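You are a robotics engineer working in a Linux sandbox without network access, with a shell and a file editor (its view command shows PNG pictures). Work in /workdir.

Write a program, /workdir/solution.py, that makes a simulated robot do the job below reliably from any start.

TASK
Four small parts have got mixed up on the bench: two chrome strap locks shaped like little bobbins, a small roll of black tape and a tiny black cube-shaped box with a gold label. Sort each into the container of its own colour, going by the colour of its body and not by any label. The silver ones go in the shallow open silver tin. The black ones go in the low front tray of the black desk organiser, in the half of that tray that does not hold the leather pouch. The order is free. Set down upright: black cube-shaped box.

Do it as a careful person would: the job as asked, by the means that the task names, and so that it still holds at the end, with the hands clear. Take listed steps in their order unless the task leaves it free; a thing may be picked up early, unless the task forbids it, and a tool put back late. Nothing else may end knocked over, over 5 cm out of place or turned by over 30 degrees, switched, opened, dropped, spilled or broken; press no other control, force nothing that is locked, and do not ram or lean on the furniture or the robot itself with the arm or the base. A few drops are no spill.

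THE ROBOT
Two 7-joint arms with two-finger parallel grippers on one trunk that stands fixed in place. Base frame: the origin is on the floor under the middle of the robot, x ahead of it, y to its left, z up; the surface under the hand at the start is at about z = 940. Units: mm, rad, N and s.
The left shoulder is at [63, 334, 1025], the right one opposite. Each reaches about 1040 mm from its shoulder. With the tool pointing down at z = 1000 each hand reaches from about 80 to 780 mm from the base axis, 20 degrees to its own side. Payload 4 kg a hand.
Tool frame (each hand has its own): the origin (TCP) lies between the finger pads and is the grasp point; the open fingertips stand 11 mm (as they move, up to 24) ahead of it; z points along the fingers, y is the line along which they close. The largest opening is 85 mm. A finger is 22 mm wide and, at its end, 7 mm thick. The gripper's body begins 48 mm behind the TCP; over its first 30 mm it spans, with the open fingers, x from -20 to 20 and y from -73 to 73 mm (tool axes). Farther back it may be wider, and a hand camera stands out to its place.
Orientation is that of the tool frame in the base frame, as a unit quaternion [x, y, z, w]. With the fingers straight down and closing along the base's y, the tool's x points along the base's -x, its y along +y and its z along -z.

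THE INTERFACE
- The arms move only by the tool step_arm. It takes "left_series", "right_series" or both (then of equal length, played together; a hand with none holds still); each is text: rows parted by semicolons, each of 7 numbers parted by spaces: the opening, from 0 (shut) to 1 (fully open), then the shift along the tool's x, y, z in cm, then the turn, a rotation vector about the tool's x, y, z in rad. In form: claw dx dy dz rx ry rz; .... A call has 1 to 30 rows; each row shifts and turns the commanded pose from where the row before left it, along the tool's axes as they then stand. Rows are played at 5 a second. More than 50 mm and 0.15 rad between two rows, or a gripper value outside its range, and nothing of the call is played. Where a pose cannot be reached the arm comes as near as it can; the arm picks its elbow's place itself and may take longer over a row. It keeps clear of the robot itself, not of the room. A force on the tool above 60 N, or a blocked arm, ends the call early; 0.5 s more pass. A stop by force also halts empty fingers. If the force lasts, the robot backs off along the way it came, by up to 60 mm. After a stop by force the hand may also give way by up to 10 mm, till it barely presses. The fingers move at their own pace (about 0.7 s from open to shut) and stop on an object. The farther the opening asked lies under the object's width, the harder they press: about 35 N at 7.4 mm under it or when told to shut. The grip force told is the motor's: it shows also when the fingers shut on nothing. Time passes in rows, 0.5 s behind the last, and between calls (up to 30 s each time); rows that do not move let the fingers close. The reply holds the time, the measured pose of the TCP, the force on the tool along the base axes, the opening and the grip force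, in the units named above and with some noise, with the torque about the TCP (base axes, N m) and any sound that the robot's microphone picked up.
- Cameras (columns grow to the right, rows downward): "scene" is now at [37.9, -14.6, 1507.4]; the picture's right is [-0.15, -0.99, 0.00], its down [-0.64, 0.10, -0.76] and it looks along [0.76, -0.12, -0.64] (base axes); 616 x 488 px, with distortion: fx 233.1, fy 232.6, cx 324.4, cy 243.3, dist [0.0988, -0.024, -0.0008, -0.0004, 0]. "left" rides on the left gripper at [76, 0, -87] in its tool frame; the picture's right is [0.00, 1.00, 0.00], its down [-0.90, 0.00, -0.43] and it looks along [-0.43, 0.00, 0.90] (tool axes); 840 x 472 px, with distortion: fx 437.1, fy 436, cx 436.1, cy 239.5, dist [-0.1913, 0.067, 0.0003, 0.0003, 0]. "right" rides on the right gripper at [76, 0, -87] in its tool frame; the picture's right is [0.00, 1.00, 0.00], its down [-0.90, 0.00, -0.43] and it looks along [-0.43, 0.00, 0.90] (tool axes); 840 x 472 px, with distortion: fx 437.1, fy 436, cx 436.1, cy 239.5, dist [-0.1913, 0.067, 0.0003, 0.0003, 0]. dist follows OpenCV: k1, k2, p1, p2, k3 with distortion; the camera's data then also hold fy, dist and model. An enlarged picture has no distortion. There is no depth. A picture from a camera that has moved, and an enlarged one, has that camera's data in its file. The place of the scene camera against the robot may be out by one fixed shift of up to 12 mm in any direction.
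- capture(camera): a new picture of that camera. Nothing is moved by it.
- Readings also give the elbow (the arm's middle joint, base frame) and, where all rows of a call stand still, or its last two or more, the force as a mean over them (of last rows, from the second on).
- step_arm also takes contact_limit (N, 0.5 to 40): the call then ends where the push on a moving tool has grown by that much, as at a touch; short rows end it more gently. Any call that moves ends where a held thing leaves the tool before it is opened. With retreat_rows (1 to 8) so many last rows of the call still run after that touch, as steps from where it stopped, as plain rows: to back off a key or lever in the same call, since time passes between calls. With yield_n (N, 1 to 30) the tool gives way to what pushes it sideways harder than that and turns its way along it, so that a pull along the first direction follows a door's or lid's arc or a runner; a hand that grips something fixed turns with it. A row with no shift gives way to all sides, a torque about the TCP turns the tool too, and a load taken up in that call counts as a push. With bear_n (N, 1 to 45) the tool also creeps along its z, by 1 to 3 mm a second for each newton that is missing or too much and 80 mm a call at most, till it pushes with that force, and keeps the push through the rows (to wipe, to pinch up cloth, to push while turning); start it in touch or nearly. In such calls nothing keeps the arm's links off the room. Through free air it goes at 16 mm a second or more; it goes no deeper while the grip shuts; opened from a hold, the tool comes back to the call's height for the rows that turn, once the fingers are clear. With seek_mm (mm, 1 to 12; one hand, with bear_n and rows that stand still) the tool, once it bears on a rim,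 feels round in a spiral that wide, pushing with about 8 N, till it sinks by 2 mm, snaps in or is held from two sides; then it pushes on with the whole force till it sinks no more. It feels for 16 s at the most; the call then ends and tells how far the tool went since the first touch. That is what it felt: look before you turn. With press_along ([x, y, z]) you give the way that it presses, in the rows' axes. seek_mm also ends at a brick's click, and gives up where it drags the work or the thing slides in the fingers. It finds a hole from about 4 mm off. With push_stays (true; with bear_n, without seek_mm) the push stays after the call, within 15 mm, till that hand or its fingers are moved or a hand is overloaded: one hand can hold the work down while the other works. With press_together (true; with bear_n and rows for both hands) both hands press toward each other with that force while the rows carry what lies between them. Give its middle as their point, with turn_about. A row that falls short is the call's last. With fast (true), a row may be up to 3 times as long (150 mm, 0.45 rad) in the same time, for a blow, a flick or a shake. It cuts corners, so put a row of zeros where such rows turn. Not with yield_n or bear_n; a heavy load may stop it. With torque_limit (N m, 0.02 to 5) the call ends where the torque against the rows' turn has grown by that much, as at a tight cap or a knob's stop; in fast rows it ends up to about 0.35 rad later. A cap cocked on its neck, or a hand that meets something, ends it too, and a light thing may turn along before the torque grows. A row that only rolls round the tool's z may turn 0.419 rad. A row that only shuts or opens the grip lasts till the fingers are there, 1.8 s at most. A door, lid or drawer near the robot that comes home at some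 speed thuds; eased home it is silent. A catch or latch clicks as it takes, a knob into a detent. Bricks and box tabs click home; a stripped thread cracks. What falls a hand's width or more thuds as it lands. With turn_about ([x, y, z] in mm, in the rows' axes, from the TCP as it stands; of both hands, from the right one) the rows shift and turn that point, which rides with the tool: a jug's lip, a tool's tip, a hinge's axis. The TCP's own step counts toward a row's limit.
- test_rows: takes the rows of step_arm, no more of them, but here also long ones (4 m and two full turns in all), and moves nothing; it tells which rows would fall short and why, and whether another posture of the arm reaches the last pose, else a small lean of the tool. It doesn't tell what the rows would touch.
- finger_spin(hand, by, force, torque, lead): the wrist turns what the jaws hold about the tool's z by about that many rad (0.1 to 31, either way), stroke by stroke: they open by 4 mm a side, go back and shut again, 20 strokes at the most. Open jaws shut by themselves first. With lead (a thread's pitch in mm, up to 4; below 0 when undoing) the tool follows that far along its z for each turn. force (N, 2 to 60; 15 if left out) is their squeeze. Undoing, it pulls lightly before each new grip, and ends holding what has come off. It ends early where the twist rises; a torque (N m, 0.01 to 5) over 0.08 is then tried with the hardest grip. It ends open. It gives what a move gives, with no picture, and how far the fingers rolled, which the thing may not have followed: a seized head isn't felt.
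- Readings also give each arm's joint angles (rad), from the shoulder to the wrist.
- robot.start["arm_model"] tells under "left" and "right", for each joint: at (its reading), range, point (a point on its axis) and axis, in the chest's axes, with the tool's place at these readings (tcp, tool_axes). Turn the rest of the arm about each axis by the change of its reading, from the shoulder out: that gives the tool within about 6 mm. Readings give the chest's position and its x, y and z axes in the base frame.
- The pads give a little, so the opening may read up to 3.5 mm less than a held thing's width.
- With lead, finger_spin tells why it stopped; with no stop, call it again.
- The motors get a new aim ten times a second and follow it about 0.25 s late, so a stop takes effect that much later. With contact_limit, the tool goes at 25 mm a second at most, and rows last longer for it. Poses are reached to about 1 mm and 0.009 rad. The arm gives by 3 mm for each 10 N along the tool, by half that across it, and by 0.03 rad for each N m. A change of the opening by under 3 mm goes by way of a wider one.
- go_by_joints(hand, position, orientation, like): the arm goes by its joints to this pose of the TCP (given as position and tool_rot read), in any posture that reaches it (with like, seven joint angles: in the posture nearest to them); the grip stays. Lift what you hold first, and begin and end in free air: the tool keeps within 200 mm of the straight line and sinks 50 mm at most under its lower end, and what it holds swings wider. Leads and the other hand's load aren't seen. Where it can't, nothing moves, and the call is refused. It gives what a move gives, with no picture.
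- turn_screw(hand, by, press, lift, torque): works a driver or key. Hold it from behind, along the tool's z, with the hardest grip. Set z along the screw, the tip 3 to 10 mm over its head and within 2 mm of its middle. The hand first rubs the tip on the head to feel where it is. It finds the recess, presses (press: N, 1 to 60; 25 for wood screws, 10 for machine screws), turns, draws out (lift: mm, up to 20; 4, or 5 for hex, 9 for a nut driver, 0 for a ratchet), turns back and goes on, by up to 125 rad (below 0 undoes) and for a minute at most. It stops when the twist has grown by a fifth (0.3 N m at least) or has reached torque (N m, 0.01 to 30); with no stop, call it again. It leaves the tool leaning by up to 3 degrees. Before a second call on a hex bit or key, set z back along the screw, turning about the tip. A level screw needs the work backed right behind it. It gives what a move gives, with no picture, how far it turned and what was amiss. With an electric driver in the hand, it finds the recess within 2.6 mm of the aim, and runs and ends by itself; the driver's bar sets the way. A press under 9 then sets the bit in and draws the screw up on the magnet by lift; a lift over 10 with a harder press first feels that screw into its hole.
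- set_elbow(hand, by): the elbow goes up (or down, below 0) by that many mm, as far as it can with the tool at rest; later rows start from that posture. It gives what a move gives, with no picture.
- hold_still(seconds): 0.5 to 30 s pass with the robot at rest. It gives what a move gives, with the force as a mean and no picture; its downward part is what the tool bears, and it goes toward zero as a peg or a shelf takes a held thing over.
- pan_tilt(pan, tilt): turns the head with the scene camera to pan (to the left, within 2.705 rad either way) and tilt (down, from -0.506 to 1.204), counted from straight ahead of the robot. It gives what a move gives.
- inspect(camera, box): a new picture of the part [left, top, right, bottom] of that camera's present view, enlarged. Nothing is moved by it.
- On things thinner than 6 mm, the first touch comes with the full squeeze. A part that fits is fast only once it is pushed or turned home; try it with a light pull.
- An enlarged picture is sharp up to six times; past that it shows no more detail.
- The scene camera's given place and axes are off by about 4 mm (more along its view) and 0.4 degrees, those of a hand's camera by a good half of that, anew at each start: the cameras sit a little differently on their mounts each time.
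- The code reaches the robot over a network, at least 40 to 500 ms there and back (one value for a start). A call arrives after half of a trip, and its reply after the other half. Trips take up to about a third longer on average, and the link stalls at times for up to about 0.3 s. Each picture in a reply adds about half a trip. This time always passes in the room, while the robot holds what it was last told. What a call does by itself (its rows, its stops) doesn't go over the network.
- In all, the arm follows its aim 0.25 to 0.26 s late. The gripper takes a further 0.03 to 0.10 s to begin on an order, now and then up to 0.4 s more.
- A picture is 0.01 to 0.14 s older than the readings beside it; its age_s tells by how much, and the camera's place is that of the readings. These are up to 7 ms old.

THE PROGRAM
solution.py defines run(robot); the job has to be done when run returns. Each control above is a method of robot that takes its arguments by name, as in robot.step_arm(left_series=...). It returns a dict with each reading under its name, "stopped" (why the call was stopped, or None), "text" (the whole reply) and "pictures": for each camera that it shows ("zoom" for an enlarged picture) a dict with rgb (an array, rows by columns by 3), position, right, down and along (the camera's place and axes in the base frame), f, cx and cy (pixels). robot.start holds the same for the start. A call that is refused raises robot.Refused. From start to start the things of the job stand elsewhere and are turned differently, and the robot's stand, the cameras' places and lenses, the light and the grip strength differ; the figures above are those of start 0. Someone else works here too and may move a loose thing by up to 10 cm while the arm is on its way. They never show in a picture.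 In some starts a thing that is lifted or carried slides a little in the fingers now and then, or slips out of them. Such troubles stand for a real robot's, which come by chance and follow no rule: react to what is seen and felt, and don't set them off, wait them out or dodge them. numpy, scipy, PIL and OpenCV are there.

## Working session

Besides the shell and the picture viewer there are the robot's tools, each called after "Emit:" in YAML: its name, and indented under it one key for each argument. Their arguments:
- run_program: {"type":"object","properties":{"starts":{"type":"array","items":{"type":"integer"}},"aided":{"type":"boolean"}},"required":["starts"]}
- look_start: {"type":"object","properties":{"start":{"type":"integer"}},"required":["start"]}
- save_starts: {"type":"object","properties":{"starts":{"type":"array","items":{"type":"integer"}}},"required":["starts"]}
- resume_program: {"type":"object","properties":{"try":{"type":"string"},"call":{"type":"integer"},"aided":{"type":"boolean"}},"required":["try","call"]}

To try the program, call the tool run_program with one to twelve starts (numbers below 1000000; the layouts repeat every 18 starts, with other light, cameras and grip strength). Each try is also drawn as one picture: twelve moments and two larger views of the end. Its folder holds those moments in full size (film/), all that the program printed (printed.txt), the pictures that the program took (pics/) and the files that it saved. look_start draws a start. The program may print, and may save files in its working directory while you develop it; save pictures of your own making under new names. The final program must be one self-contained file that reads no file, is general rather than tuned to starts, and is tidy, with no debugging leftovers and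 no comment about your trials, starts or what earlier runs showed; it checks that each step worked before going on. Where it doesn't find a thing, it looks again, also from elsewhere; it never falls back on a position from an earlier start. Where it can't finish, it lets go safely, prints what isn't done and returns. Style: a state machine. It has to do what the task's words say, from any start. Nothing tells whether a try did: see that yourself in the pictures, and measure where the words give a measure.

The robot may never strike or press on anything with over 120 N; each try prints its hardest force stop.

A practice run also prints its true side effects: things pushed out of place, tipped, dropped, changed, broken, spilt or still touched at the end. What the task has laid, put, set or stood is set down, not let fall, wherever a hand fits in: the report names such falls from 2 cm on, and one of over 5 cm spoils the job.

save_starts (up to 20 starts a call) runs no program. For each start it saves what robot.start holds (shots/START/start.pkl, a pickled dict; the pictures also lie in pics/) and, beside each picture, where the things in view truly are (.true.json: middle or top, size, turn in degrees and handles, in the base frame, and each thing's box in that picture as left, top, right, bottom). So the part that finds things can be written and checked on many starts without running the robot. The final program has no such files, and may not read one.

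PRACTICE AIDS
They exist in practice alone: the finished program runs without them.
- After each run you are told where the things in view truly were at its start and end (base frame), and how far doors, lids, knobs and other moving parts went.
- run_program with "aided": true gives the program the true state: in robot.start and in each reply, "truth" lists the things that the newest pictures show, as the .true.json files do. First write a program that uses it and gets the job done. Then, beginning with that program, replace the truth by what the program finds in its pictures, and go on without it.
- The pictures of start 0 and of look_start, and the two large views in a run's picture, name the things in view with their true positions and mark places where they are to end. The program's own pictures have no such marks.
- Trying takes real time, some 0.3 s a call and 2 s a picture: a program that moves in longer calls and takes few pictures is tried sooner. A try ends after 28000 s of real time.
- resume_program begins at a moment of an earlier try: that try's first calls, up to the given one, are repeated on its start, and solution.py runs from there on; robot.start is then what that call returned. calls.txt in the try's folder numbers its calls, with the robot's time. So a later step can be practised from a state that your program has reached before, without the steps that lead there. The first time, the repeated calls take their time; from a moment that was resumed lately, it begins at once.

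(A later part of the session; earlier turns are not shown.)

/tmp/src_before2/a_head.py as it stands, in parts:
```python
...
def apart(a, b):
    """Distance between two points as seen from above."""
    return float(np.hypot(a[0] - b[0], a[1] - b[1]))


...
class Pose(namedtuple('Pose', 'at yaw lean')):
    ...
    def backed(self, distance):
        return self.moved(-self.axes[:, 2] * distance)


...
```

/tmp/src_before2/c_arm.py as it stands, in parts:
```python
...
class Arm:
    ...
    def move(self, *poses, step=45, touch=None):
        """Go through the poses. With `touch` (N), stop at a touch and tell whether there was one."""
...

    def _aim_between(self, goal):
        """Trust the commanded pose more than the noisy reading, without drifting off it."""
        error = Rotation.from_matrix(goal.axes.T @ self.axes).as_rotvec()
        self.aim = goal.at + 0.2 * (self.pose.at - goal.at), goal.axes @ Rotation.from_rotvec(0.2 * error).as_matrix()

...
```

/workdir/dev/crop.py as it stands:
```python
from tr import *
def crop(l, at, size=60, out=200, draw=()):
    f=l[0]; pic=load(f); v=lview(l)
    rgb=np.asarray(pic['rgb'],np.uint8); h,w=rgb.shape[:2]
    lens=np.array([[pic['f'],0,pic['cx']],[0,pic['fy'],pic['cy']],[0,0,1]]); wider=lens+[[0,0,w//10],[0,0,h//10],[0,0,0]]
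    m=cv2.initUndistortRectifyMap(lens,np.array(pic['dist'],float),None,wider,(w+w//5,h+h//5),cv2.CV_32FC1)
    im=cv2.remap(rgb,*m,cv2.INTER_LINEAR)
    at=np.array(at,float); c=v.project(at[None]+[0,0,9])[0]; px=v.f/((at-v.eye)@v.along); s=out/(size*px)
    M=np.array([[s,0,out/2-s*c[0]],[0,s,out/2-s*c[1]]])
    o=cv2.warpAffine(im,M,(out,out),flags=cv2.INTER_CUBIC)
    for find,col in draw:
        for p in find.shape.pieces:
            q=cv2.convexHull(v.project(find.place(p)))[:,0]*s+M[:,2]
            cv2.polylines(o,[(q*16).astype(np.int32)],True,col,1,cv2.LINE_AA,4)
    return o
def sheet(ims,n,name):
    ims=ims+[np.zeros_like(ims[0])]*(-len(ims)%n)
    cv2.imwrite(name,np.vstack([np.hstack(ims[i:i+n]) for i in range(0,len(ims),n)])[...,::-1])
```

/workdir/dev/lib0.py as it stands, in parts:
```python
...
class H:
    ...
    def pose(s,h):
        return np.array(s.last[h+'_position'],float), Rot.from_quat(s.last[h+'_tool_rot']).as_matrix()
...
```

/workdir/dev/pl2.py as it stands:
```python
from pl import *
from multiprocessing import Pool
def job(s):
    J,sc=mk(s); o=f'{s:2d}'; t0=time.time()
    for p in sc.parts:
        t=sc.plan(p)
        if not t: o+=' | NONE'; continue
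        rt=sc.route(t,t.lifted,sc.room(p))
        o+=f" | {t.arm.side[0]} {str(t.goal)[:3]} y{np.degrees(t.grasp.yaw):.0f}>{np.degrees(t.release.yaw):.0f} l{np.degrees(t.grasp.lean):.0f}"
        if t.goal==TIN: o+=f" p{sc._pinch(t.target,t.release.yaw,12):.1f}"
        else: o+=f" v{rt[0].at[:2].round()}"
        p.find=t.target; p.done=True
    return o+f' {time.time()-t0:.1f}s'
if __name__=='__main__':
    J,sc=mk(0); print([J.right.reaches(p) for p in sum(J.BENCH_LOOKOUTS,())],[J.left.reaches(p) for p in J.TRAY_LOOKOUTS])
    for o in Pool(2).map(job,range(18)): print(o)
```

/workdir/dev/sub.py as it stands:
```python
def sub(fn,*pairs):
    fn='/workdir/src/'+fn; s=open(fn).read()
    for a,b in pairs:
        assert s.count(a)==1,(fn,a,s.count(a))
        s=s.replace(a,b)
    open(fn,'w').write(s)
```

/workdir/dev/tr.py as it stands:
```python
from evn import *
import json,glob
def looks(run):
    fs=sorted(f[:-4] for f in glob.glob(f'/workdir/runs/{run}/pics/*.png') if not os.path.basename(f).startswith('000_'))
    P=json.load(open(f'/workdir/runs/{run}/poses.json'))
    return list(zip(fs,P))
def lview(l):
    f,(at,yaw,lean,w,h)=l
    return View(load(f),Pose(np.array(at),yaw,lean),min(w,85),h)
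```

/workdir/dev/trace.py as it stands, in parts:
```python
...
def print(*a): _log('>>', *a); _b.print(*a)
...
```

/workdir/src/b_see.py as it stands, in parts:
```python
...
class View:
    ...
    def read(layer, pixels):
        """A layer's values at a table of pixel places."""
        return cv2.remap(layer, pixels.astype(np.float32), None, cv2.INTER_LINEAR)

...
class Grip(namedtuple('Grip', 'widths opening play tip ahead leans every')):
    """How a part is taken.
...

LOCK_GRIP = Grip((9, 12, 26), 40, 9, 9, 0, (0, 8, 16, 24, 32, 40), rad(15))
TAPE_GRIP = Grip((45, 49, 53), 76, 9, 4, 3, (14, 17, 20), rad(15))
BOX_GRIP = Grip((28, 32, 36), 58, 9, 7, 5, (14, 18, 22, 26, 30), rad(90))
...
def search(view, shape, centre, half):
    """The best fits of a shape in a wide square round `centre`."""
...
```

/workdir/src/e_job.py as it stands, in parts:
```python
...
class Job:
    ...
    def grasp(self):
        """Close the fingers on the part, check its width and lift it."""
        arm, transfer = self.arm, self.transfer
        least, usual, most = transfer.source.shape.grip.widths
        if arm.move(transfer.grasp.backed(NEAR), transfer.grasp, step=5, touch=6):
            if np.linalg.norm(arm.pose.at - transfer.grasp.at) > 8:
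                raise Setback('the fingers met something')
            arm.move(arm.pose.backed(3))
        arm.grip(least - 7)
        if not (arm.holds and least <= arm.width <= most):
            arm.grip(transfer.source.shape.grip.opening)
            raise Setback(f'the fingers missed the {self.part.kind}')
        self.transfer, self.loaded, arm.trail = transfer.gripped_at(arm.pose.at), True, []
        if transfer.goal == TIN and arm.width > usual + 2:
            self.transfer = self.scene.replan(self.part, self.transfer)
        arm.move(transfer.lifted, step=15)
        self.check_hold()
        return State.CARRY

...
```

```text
truly, at the start (base frame, mm): chrome strap lock middle [346.0, -187.0, 952.0], turned 35.0 degrees; pick tin middle [828.0, -145.0, 950.0], turned -82.0 degrees; chrome strap lock middle [388.0, -321.0, 952.0], turned 41.0 degrees; roll of black tape middle [298.0, -110.0, 949.0], turned -92.0 degrees; organiser front tray top [816.0, 260.0, 944.0], turned 0.0 degrees; black shim box middle [520.0, -220.0, 959.0], turned 0.0 degrees; seventh string fine tuner middle [418.0, 138.0, 1011.0], turned to -0.0 degrees (shut -900.0, open 900.0); sixth string fine tuner middle [428.0, 137.0, 1010.0], turned to -0.0 degrees (shut -900.0, open 900.0); fifth string fine tuner middle [439.0, 136.0, 1010.0], turned to -0.0 degrees (shut -900.0, open 900.0); fourth string fine tuner middle [449.0, 135.0, 1010.0], turned to -0.0 degrees (shut -900.0, open 900.0); third string fine tuner middle [460.0, 134.0, 1010.0], turned to -0.0 degrees (shut -900.0, open 900.0); second string fine tuner middle [470.0, 132.0, 1010.0], turned to -0.0 degrees (shut -900.0, open 900.0); first string fine tuner middle [481.0, 131.0, 1011.0], turned to -0.0 degrees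 (shut -900.0, open 900.0); floating bridge middle [451.0, 157.0, 1002.0], turned to 0.0 degrees (shut 0.0, open 11.0); strap button middle [443.0, 58.0, 966.0], turned to -0.0 degrees (shut 0.0, open 360.0); strap button screw middle [443.0, 56.0, 965.0], turned to 0.0 degrees (shut 0.0, open 720.0)
truly, at the end (base frame, mm): chrome strap lock middle [831.0, -165.0, 956.0], turned 34.0 degrees; pick tin middle [828.0, -145.0, 950.0], turned -83.0 degrees; chrome strap lock middle [828.0, -131.0, 956.0], turned 55.0 degrees; roll of black tape middle [817.0, 301.0, 957.0], turned -93.0 degrees; organiser front tray top [816.0, 260.0, 944.0], turned 0.0 degrees; black shim box middle [820.0, 243.0, 967.0], turned 0.0 degrees; electric guitar middle [477.0, 546.0, 1024.0], turned -4.0 degrees; high b string middle [494.0, 492.0, 1055.0], slid to -0.0 (shut 0.0, open 3.0); third string middle [486.0, 493.0, 1055.0], slid to -0.0 (shut 0.0, open 3.0); high e string middle [503.0, 491.0, 1055.0], slid to -0.0 (shut 0.0, open 3.0); fourth string middle [477.0, 493.0, 1055.0], slid to -0.0 (shut 0.0, open 3.0); fifth string middle [468.0, 494.0, 1055.0], slid to -0.0 (shut 0.0, open 3.0); low e string middle [460.0, 494.0, 1055.0], slid to -0.0 (shut 0.0, open 3.0); low b string middle [451.0, 495.0, 1055.0], slid to -0.0 (shut 0.0, open 3.0); tremolo arm middle [556.0, 172.0, 1040.0], turned to 0.1 degrees (shut 0.0, open -100.0); guitar volume knob middle [535.0, 164.0, 1009.0], turned to 0.0 degrees (shut 0.0, open 300.0)
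truly, parts that move: seventh string fine tuner turns from -900 (shut) to 900 (open) degrees: -0 at the start, -0 to -0 on the way, -0 at the end; sixth string fine tuner turns from -900 (shut) to 900 (open) degrees: -0 at the start, -0 to -0 on the way, -0 at the end; fifth string fine tuner turns from -900 (shut) to 900 (open) degrees: -0 at the start, -0 to -0 on the way, -0 at the end; fourth string fine tuner turns from -900 (shut) to 900 (open) degrees: -0 at the start, -0 to -0 on the way, -0 at the end; third string fine tuner turns from -900 (shut) to 900 (open) degrees: -0 at the start, -0 to -0 on the way, -0 at the end; second string fine tuner turns from -900 (shut) to 900 (open) degrees: -0 at the start, -0 to -0 on the way, -0 at the end; first string fine tuner turns from -900 (shut) to 900 (open) degrees: -0 at the start, -0 to -0 on the way, -0 at the end; floating bridge turns from 0 (shut) to 11 (open) degrees: 0 at the start, 0 to 0 on the way, 0 at the end
The strap lock is not where it was seen.
The strap lock does not show in the tin.
All four parts are in their containers.

start 125: the program ran to its end; ended at 297 s after 139 calls; force stops 0; side effects: none; picture: runs/026_start125/film.png
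truly, at the start (base frame, mm): chrome strap lock middle [547.0, -207.0, 952.0], turned 13.0 degrees; pick tin middle [652.0, -50.0, 950.0], turned -26.0 degrees; chrome strap lock middle [333.0, -340.0, 952.0], turned -168.0 degrees; roll of black tape middle [343.0, -202.0, 949.0], turned -48.0 degrees; organiser front tray top [766.0, 260.0, 944.0], turned 0.0 degrees; black shim box middle [470.0, -220.0, 959.0], turned 0.0 degrees; first string fine tuner middle [431.0, 131.0, 1011.0], turned to -0.0 degrees (shut -900.0, open 900.0); second string fine tuner middle [420.0, 132.0, 1010.0], turned to -0.0 degrees (shut -900.0, open 900.0); third string fine tuner middle [410.0, 134.0, 1010.0], turned to -0.0 degrees (shut -900.0, open 900.0); guitar tone knob middle [519.0, 118.0, 1004.0], turned to 300.0 degrees (shut 0.0, open 300.0); tremolo arm middle [506.0, 172.0, 1040.0], turned to 0.1 degrees (shut 0.0, open -100.0); fourth string fine tuner middle [399.0, 135.0, 1010.0], turned to -0.0 degrees (shut -900.0, open 900.0); fifth string fine tuner middle [389.0, 136.0, 1010.0], turned to -0.0 degrees (shut -900.0, open 900.0); sixth string fine tuner middle [378.0, 137.0, 1010.0], turned to -0.0 degrees (shut -900.0, open 900.0); guitar volume knob middle [485.0, 164.0, 1009.0], turned to 0.0 degrees (shut 0.0, open 300.0); seventh string fine tuner middle [368.0, 138.0, 1011.0], turned to -0.0 degrees (shut -900.0, open 900.0)
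truly, at the end (base frame, mm): chrome strap lock middle [635.0, -47.0, 956.0], turned 103.0 degrees; pick tin middle [652.0, -50.0, 950.0], turned -26.0 degrees; chrome strap lock middle [666.0, -57.0, 956.0], turned -166.0 degrees; roll of black tape middle [760.0, 331.0, 972.0], turned -3.0 degrees; organiser front tray top [766.0, 260.0, 944.0], turned 0.0 degrees; black shim box middle [765.0, 242.0, 967.0], turned 0.0 degrees; high e string middle [453.0, 491.0, 1055.0], slid to -0.0 (shut 0.0, open 3.0); high b string middle [444.0, 492.0, 1055.0], slid to -0.0 (shut 0.0, open 3.0); electric guitar middle [427.0, 546.0, 1024.0], turned -4.0 degrees; third string middle [436.0, 493.0, 1055.0], slid to -0.0 (shut 0.0, open 3.0); fourth string middle [427.0, 493.0, 1055.0], slid to -0.0 (shut 0.0, open 3.0); fifth string middle [418.0, 494.0, 1055.0], slid to -0.0 (shut 0.0, open 3.0); tremolo arm middle [506.0, 172.0, 1040.0], turned to 0.1 degrees (shut 0.0, open -100.0); low e string middle [410.0, 494.0, 1055.0], slid to -0.0 (shut 0.0, open 3.0); low b string middle [401.0, 495.0, 1055.0], slid to -0.0 (shut 0.0, open 3.0); pickup switch middle [513.0, 192.0, 1014.0], turned to 30.0 degrees (shut -30.0, open 30.0)
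truly, parts that move: first string fine tuner turns from -900 (shut) to 900 (open) degrees: -0 at the start, -0 to -0 on the way, -0 at the end; second string fine tuner turns from -900 (shut) to 900 (open) degrees: -0 at the start, -0 to -0 on the way, -0 at the end; third string fine tuner turns from -900 (shut) to 900 (open) degrees: -0 at the start, -0 to -0 on the way, -0 at the end; guitar tone knob turns from 0 (shut) to 300 (open) degrees: 300 at the start, 300 to 300 on the way, 300 at the end; tremolo arm turns from 0 (shut) to -100 (open) degrees: 0.1 at the start, 0.1 to 0.1 on the way, 0.1 at the end; fourth string fine tuner turns from -900 (shut) to 900 (open) degrees: -0 at the start, -0 to -0 on the way, -0 at the end; fifth string fine tuner turns from -900 (shut) to 900 (open) degrees: -0 at the start, -0 to -0 on the way, -0 at the end; sixth string fine tuner turns from -900 (shut) to 900 (open) degrees: -0 at the start, -0 to -0 on the way, -0 at the end
The strap lock is not where it was seen.
Setback in SET_DOWN: stopped in row 14 (left hand): the held thing left the tool; the commanded pose is now the measured one
Not done: the roll of tape was not seen in the organiser.
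```

```bash
cd /workdir; sed -n '/left organiser roll of tape/,$p' runs/026_start125/log.txt | sed -e 's/  */ /g' -e 's/ q \[[^]]*\]//' | cut -c1-150 | head -34; cd dev; python3 - <<'E'
from crop import *
L=looks('026_start125')
print([(i+1,np.round(l[1][0]).astype(int).tolist()) for i,l in enumerate(L) if apart(l[1][0],[760,300])<140])
ns=[i for i,l in enumerate(L) if apart(l[1][0],[760,300])<140]
sheet([crop(L[i],[760,320,960],220,330) for i in ns[:6]],3,'/tmp/a.png')
E
```

```text
 left organiser roll of tape 0.72 [ 344.4 -203.6 940. ] 0 grasp [ 342 -204 967] y0 l14 release [762 299 975] y-0 l14
APPROACH
 move right t=128.2 goal [ 420 -300 1150] y-15 l0 at [ 417 -300 1149] y-15 l0 w 84.9 g 0.1 F [0.3, -0.6, 0.3] 
 swing right t=132.4 goal [ 250 -680 1170] y-85 l0 at [ 250 -680 1170] y-85 l-0 w 84.9 g 0.1 F [-0.5, 0.0, -0.1] 
 move left t=137.6 goal [ 324 -204 1040] y0 l14 at [ 325 -202 1042] y0 l14 w 76.4 g 0.0 F [-0.2, -0.4, 1.0] 
 look #23
 move left t=140.0 goal [ 333 -199 997] y0 l14 at [ 334 -198 999] y0 l14 w 76.4 g 0.1 F [0.5, 0.0, 0.4] 
 look #24
 left organiser roll of tape 0.82 [ 341.6 -199.6 940. ] 0 grasp [ 339 -200 967] y0 l14 release [762 299 975] y-0 l14
GRASP
 move left t=143.2 goal [ 339 -200 967] y0 l14 at [ 340 -200 970] y0 l14 w 76.4 g 0.1 F [0.2, 0.3, 0.0] 
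 grip left t=144.8 goal (38,) at [ 340 -200 970] y-0 l14 w 49.7 g 22.5 F [0.8, -0.1, 0.3] 
 move left t=146.5 goal [ 325 -200 1025] y0 l14 at [ 326 -199 1028] y-0 l14 w 49.7 g 23.2 F [-1.5, 0.1, -1.0] 
CARRY
 move left t=152.5 goal [ 702 299 1031] y-0 l14 at [ 701 299 1033] y-0 l14 w 48.9 g 20.2 F [0.9, 0.0, -1.2] 
SET_DOWN
 move left t=156.1 goal [763 299 989] y-0 l14 at [ 758 299 1032] y-0 l14 w 38.3 g 0.1 F [1.1, 0.6, 0.1] stopped in row 14 (left hand): the held thing 
>> Setback in SET_DOWN: stopped in row 14 (left hand): the held thing left the tool; the commanded pose is now the measured one
RECOVER
 grip left t=157.3 goal (38.0,) at [ 758 299 1032] y-0 l14 w 38.3 g 0.0 F [0.2, -0.3, -0.4] 
 move left t=159.1 goal [ 733 299 1129] y-0 l14 at [ 735 300 1129] y-0 l14 w 38.3 g 0.1 F [0.6, 0.6, -0.6] 
 grip left t=160.7 goal (85.0,) at [ 734 300 1129] y-0 l14 w 85.2 g 0.1 F [0.4, 0.4, -0.3] 
 swing left t=164.1 goal [ 480 330 1220] y15 l15 at [ 480 330 1220] y15 l15 w 85.2 g 0.1 F [0.2, 0.5, 0.4] 
SEARCH
 move left t=166.6 goal [ 672 293 1110] y12 l10 at [ 672 293 1111] y12 l10 w 85.2 g 0.0 F [1.0, -0.7, -1.6] 
 look #25
SEARCH
 move left t=170.2 goal [ 672 215 1110] y5 l10 at [ 672 217 1110] y5 l10 w 85.2 g 0.1 F [0.2, -0.1, 0.0] 
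 look #26
SEARCH
 move left t=173.3 goal [ 645 120 1110] y-4 l10 at [ 642 120 1112] y-5 l10 w 85.2 g 0.1 F [0.5, -0.8, 0.5] 
 look #27
SEARCH
 move left t=176.2 goal [ 591 34 1110] y-14 l10 at [ 589 36 1111] y-14 l10 w 85.2 g 0.1 F [0.1, -0.3, 0.4] 
[(2, [695, 312, 1100]), (25, [672, 293, 1111]), (26, [672, 217, 1110]), (37, [700, 257, 1108]), (38, [701, 192, 1111]), (50, [754, 244, 1084])]
```

View /tmp/a.png

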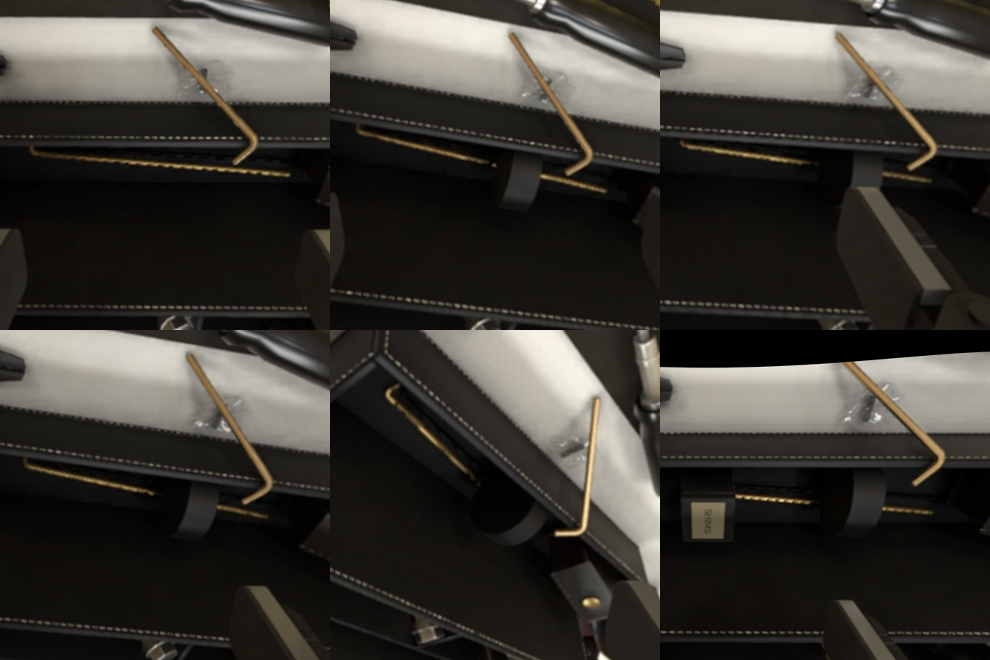

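```bash
cd /workdir; cat > dev/hold.py <<'E'
import re,sys,glob
for run in sys.argv[2:]:
  for d in sorted(glob.glob(f'/workdir/runs/{run}_start*')):
    txt=open(d+'/log.txt').read()
    for m in re.finditer(r'   (?:left|right) \w+ '+sys.argv[1]+r'[^\n]*release \[ *(\d+) +(-?\d+) +(\d+)\][^\n]*\nGRASP\n(.*?)\n(?:VERIFY|RECOVER)',txt,re.S):
        o=f'{d[14:]:13s} rel {m[3]} '
        for l in m[4].split('\n'):
            k=re.search(r'(move|grip) \w+ t=([\d.]+) goal (.*?) at \[ *\d+ +-?\d+ +(\d+)\] y\S+ l(\S+) w ([\d.]+) g ([\d.]+)',l)
            if k: o+=f'| {k[4]} w{k[6]} g{float(k[7]):.0f} '
        print(o[:170])
E
python3 dev/hold.py "roll of tape" 026 019; python3 dev/hold.py box 026 | cut -c1-150
```

```text
026_start114  rel 976 | 969 w76.2 g0 | 969 w50.2 g37 | 1026 w50.2 g38 | 1032 w50.2 g38 | 991 w50.2 g38 | 978 w50.2 g38 | 978 w59.6 g0 | 1032 w59.6 g0 
026_start115  rel 975 | 968 w76.4 g0 | 968 w49.5 g41 | 1026 w49.5 g41 | 1036 w49.5 g41 | 990 w49.5 g40 | 978 w49.5 g40 | 978 w58.3 g0 | 1031 w58.3 g0 
026_start117  rel 975 | 968 w76.3 g0 | 968 w49.7 g30 | 1024 w49.7 g29 | 1029 w49.7 g30 | 988 w49.7 g29 | 977 w49.7 g30 | 977 w58.2 g0 | 1031 w58.2 g0 
026_start118  rel 975 | 966 w76.5 g0 | 967 w50.0 g40 | 1025 w50.0 g40 | 1030 w49.5 g39 | 990 w49.5 g40 | 975 w49.5 g40 | 975 w58.4 g0 | 1033 w58.4 g0 
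026_start119  rel 975 | 966 w76.3 g0 | 966 w49.3 g39 | 1025 w49.3 g39 | 1032 w49.3 g39 | 990 w49.3 g40 | 975 w49.3 g39 | 975 w58.1 g0 | 1032 w58.1 g0 
026_start120  rel 976 | 969 w76.2 g0 | 969 w50.2 g24 | 1028 w50.2 g23 | 1030 w49.6 g24 | 988 w49.6 g24 | 980 w49.6 g24 | 980 w58.5 g0 | 1032 w58.5 g0 
026_start121  rel 975 | 967 w76.5 g0 | 967 w49.6 g25 | 1025 w49.6 g25 | 1028 w49.6 g25 | 991 w49.6 g25 | 976 w49.6 g25 | 975 w58.2 g0 | 1032 w58.2 g0 
026_start122  rel 975 | 968 w76.5 g0 | 968 w49.9 g29 | 1025 w49.9 g29 | 1034 w49.9 g29 | 989 w49.9 g29 | 976 w49.9 g29 | 976 w59.7 g0 | 1032 w59.7 g0 
026_start123  rel 976 | 966 w76.4 g0 | 968 w49.5 g33 | 1025 w49.5 g33 | 1030 w49.1 g32 | 987 w49.1 g33 | 980 w49.1 g33 | 980 w58.5 g0 | 1032 w58.5 g0 
026_start124  rel 976 | 966 w76.3 g0 | 967 w49.9 g30 | 1026 w49.9 g30 | 1031 w49.9 g30 | 989 w49.9 g30 | 976 w49.9 g30 | 976 w59.6 g0 | 1031 w59.6 g0 
026_start125  rel 975 | 970 w76.4 g0 | 970 w49.7 g22 | 1028 w49.7 g23 | 1033 w48.9 g20 | 1032 w38.3 g0 
019_start10   rel 975 | 967 w76.6 g0 | 967 w49.9 g27 | 1025 w49.9 g26 | 1032 w49.8 g27 | 989 w49.8 g27 | 975 w49.8 g27 | 975 w59.6 g0 | 1031 w59.1 g0 
019_start11   rel 975 | 967 w76.3 g0 | 967 w49.7 g44 | 1025 w49.7 g44 | 1035 w49.7 g44 | 990 w49.7 g45 | 976 w49.7 g44 | 975 w59.3 g0 | 1031 w59.3 g0 
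019_start13   rel 975 | 966 w76.6 g0 | 967 w49.3 g28 | 1024 w49.3 g28 | 1030 w49.3 g28 | 990 w49.3 g28 | 975 w49.3 g28 | 975 w58.5 g0 | 1032 w58.5 g0 
019_start14   rel 975 | 965 w76.1 g0 | 966 w49.9 g22 | 1026 w49.9 g22 | 1032 w49.9 g21 | 988 w49.9 g22 | 974 w49.9 g22 | 974 w58.8 g0 | 1032 w58.8 g0 
019_start15   rel 976 | 968 w76.2 g0 | 969 w49.7 g42 | 1026 w49.7 g42 | 1035 w49.7 g42 | 989 w49.7 g42 | 978 w49.7 g42 | 978 w59.0 g0 | 1032 w59.0 g0 
019_start16   rel 976 | 967 w76.4 g0 | 968 w50.1 g39 | 1026 w50.1 g40 | 1032 w50.1 g40 | 987 w50.1 g40 | 976 w50.1 g40 | 976 w59.7 g0 | 1032 w59.2 g0 
019_start17   rel 975 | 966 w76.3 g0 | 966 w49.5 g23 | 1023 w49.5 g23 | 1032 w49.5 g23 | 991 w49.5 g23 | 975 w49.5 g23 | 975 w58.4 g0 | 1032 w58.4 g0 
019_start3    rel 975 | 967 w76.5 g0 | 967 w49.6 g28 | 1026 w49.6 g27 | 1033 w49.1 g28 | 990 w49.1 g28 | 979 w49.1 g28 | 979 w58.5 g0 | 1030 w58.5 g0 
019_start8    rel 975 | 967 w76.4 g0 | 967 w49.5 g32 | 1025 w49.5 g32 | 1032 w49.5 g32 | 988 w49.5 g32 | 977 w49.5 g32 | 977 w58.4 g0 | 1032 w58.4 g0 
019_start9    rel 975 | 967 w76.4 g0 | 967 w50.2 g27 | 1025 w50.2 g27 | 1032 w50.2 g28 | 989 w50.2 g28 | 975 w50.2 g28 | 975 w59.6 g0 | 1032 w59.6 g0 
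026_start114  rel 981 | 973 w58.5 g0 | 974 w32.2 g36 | 1030 w32.2 g36 | 1037 w32.2 g36 | 996 w32.2 g37 | 982 w32.2 g36 | 982 w40.7 g0 | 1037 w40.7 g0 
026_start115  rel 981 | 972 w58.0 g0 | 973 w32.3 g40 | 1032 w32.3 g40 | 1036 w32.3 g41 | 995 w32.3 g40 | 982 w32.3 g41 | 982 w40.9 g0 | 1038 w40.9 g0 
026_start117  rel 981 | 975 w58.7 g0 | 975 w31.9 g29 | 1031 w31.9 g29 | 1040 w31.9 g29 | 996 w31.9 g29 | 983 w31.9 g29 | 983 w41.4 g0 | 1036 w41.4 g0 
026_start118  rel 981 | 973 w58.5 g0 | 973 w32.0 g39 | 1034 w32.0 g39 | 1038 w32.0 g39 | 996 w32.0 g39 | 981 w32.0 g39 | 981 w41.1 g0 | 1036 w41.1 g0 
026_start119  rel 981 | 973 w57.9 g0 | 973 w32.1 g40 | 1031 w32.1 g40 | 1035 w32.1 g39 | 994 w32.1 g40 | 981 w32.1 g39 | 981 w41.1 g0 | 1037 w41.1 g0 
026_start120  rel 981 | 972 w58.4 g0 | 972 w31.7 g24 | 1031 w31.7 g25 | 1036 w31.7 g24 | 994 w31.7 g24 | 981 w31.7 g24 | 980 w41.0 g0 | 1036 w41.0 g0 
026_start121  rel 981 | 974 w58.0 g0 | 975 w31.9 g24 | 1031 w31.9 g25 | 1038 w31.9 g24 | 995 w31.9 g25 | 983 w31.9 g25 | 983 w41.2 g0 | 1037 w41.2 g0 
026_start122  rel 981 | 975 w58.3 g0 | 975 w32.2 g28 | 1031 w32.2 g28 | 1036 w32.2 g28 | 997 w32.2 g27 | 983 w32.2 g28 | 983 w40.8 g0 | 1035 w40.8 g0 
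026_start123  rel 981 | 972 w58.3 g0 | 972 w32.1 g32 | 1034 w32.1 g33 | 1036 w32.1 g33 | 996 w32.1 g33 | 981 w32.1 g33 | 981 w41.0 g0 | 1038 w41.0 g0 
026_start124  rel 981 | 972 w58.5 g0 | 973 w32.0 g29 | 1031 w32.0 g29 | 1037 w32.0 g29 | 996 w32.0 g30 | 981 w32.0 g29 | 981 w41.3 g0 | 1037 w41.3 g0 
026_start125  rel 981 | 972 w58.5 g0 | 973 w32.0 g22 | 1029 w32.0 g23 | 1035 w32.0 g22 | 995 w32.0 g22 | 981 w32.0 g22 | 981 w41.2 g0 | 1037 w41.2 g0 
```

```bash
cd /workdir/dev; python3 - <<'E'
from sub import sub
sub('b_see.py',
("Grip((45, 49, 53), 76, 9, 4, 3,","Grip((45, 49, 53), 76, 9, 1.5, 5,"),
("Grip((9, 12, 26), 40, 9, 9, 0,","Grip((9, 12, 26), 40, 9, 8, 0,"),
)
sub('c_arm.py',
('''    def _aim_between(self, goal):''','''    def settle(self, pose):
        """Take up the last millimetres by which a slow move has missed its pose."""
        if np.linalg.norm(self.pose.at - pose.at) > 1.5:
            self.aim = self.pose.at, self.aim[1]
            self.move(pose)

    def _aim_between(self, goal):'''))
sub('e_job.py',
('''            arm.move(arm.pose.backed(3))
''','''            arm.move(arm.pose.backed(3))
        else:
            arm.settle(transfer.grasp)
'''))
E
./mk.sh; python3 pl2.py > /tmp/plans_after3.txt; diff <(sed 's/ p-\?[0-9.]* / /g; s/ [0-9.]*s$//; s/ v\[[^]]*\]//g' /tmp/plans_after2.txt) <(sed 's/ p-\?[0-9.]* / /g; s/ [0-9.]*s$//; s/ v\[[^]]*\]//g' /tmp/plans_after3.txt); ./mk.sh dev/trace.py
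```

```text
1310 solution.py
5c5
<  3 | r tin y-45>-15 l0 | r tin y-30>-15 l8 | l org y-45>0 l14 | l org y0>0 l22
---
>  3 | r tin y-45>-15 l0 | r tin y-30>-15 l0 | l org y-30>0 l17 | l org y0>0 l22
7c7
<  5 | r tin y-15>0 l0 | r tin y0>0 l8 | l org y0>-0 l14 | l org y0>-0 l14
---
>  5 | r tin y-15>0 l8 | r tin y0>0 l8 | l org y0>-0 l14 | l org y0>-0 l14
13,14c13,14
< 11 | r tin y-30>-30 l8 | r tin y-30>-30 l8 | l org y15>-0 l14 | l org y0>-0 l14
< 12 | r tin y-15>0 l8 | r tin y0>0 l16 | l org y15>0 l17 | l org y0>0 l22
---
> 11 | r tin y-30>-30 l8 | r tin y-30>-30 l8 | l org y30>-0 l14 | l org y0>-0 l14
> 12 | r tin y-15>0 l8 | r tin y0>0 l16 | l org y15>0 l20 | l org y0>0 l22
1355 solution.py
```

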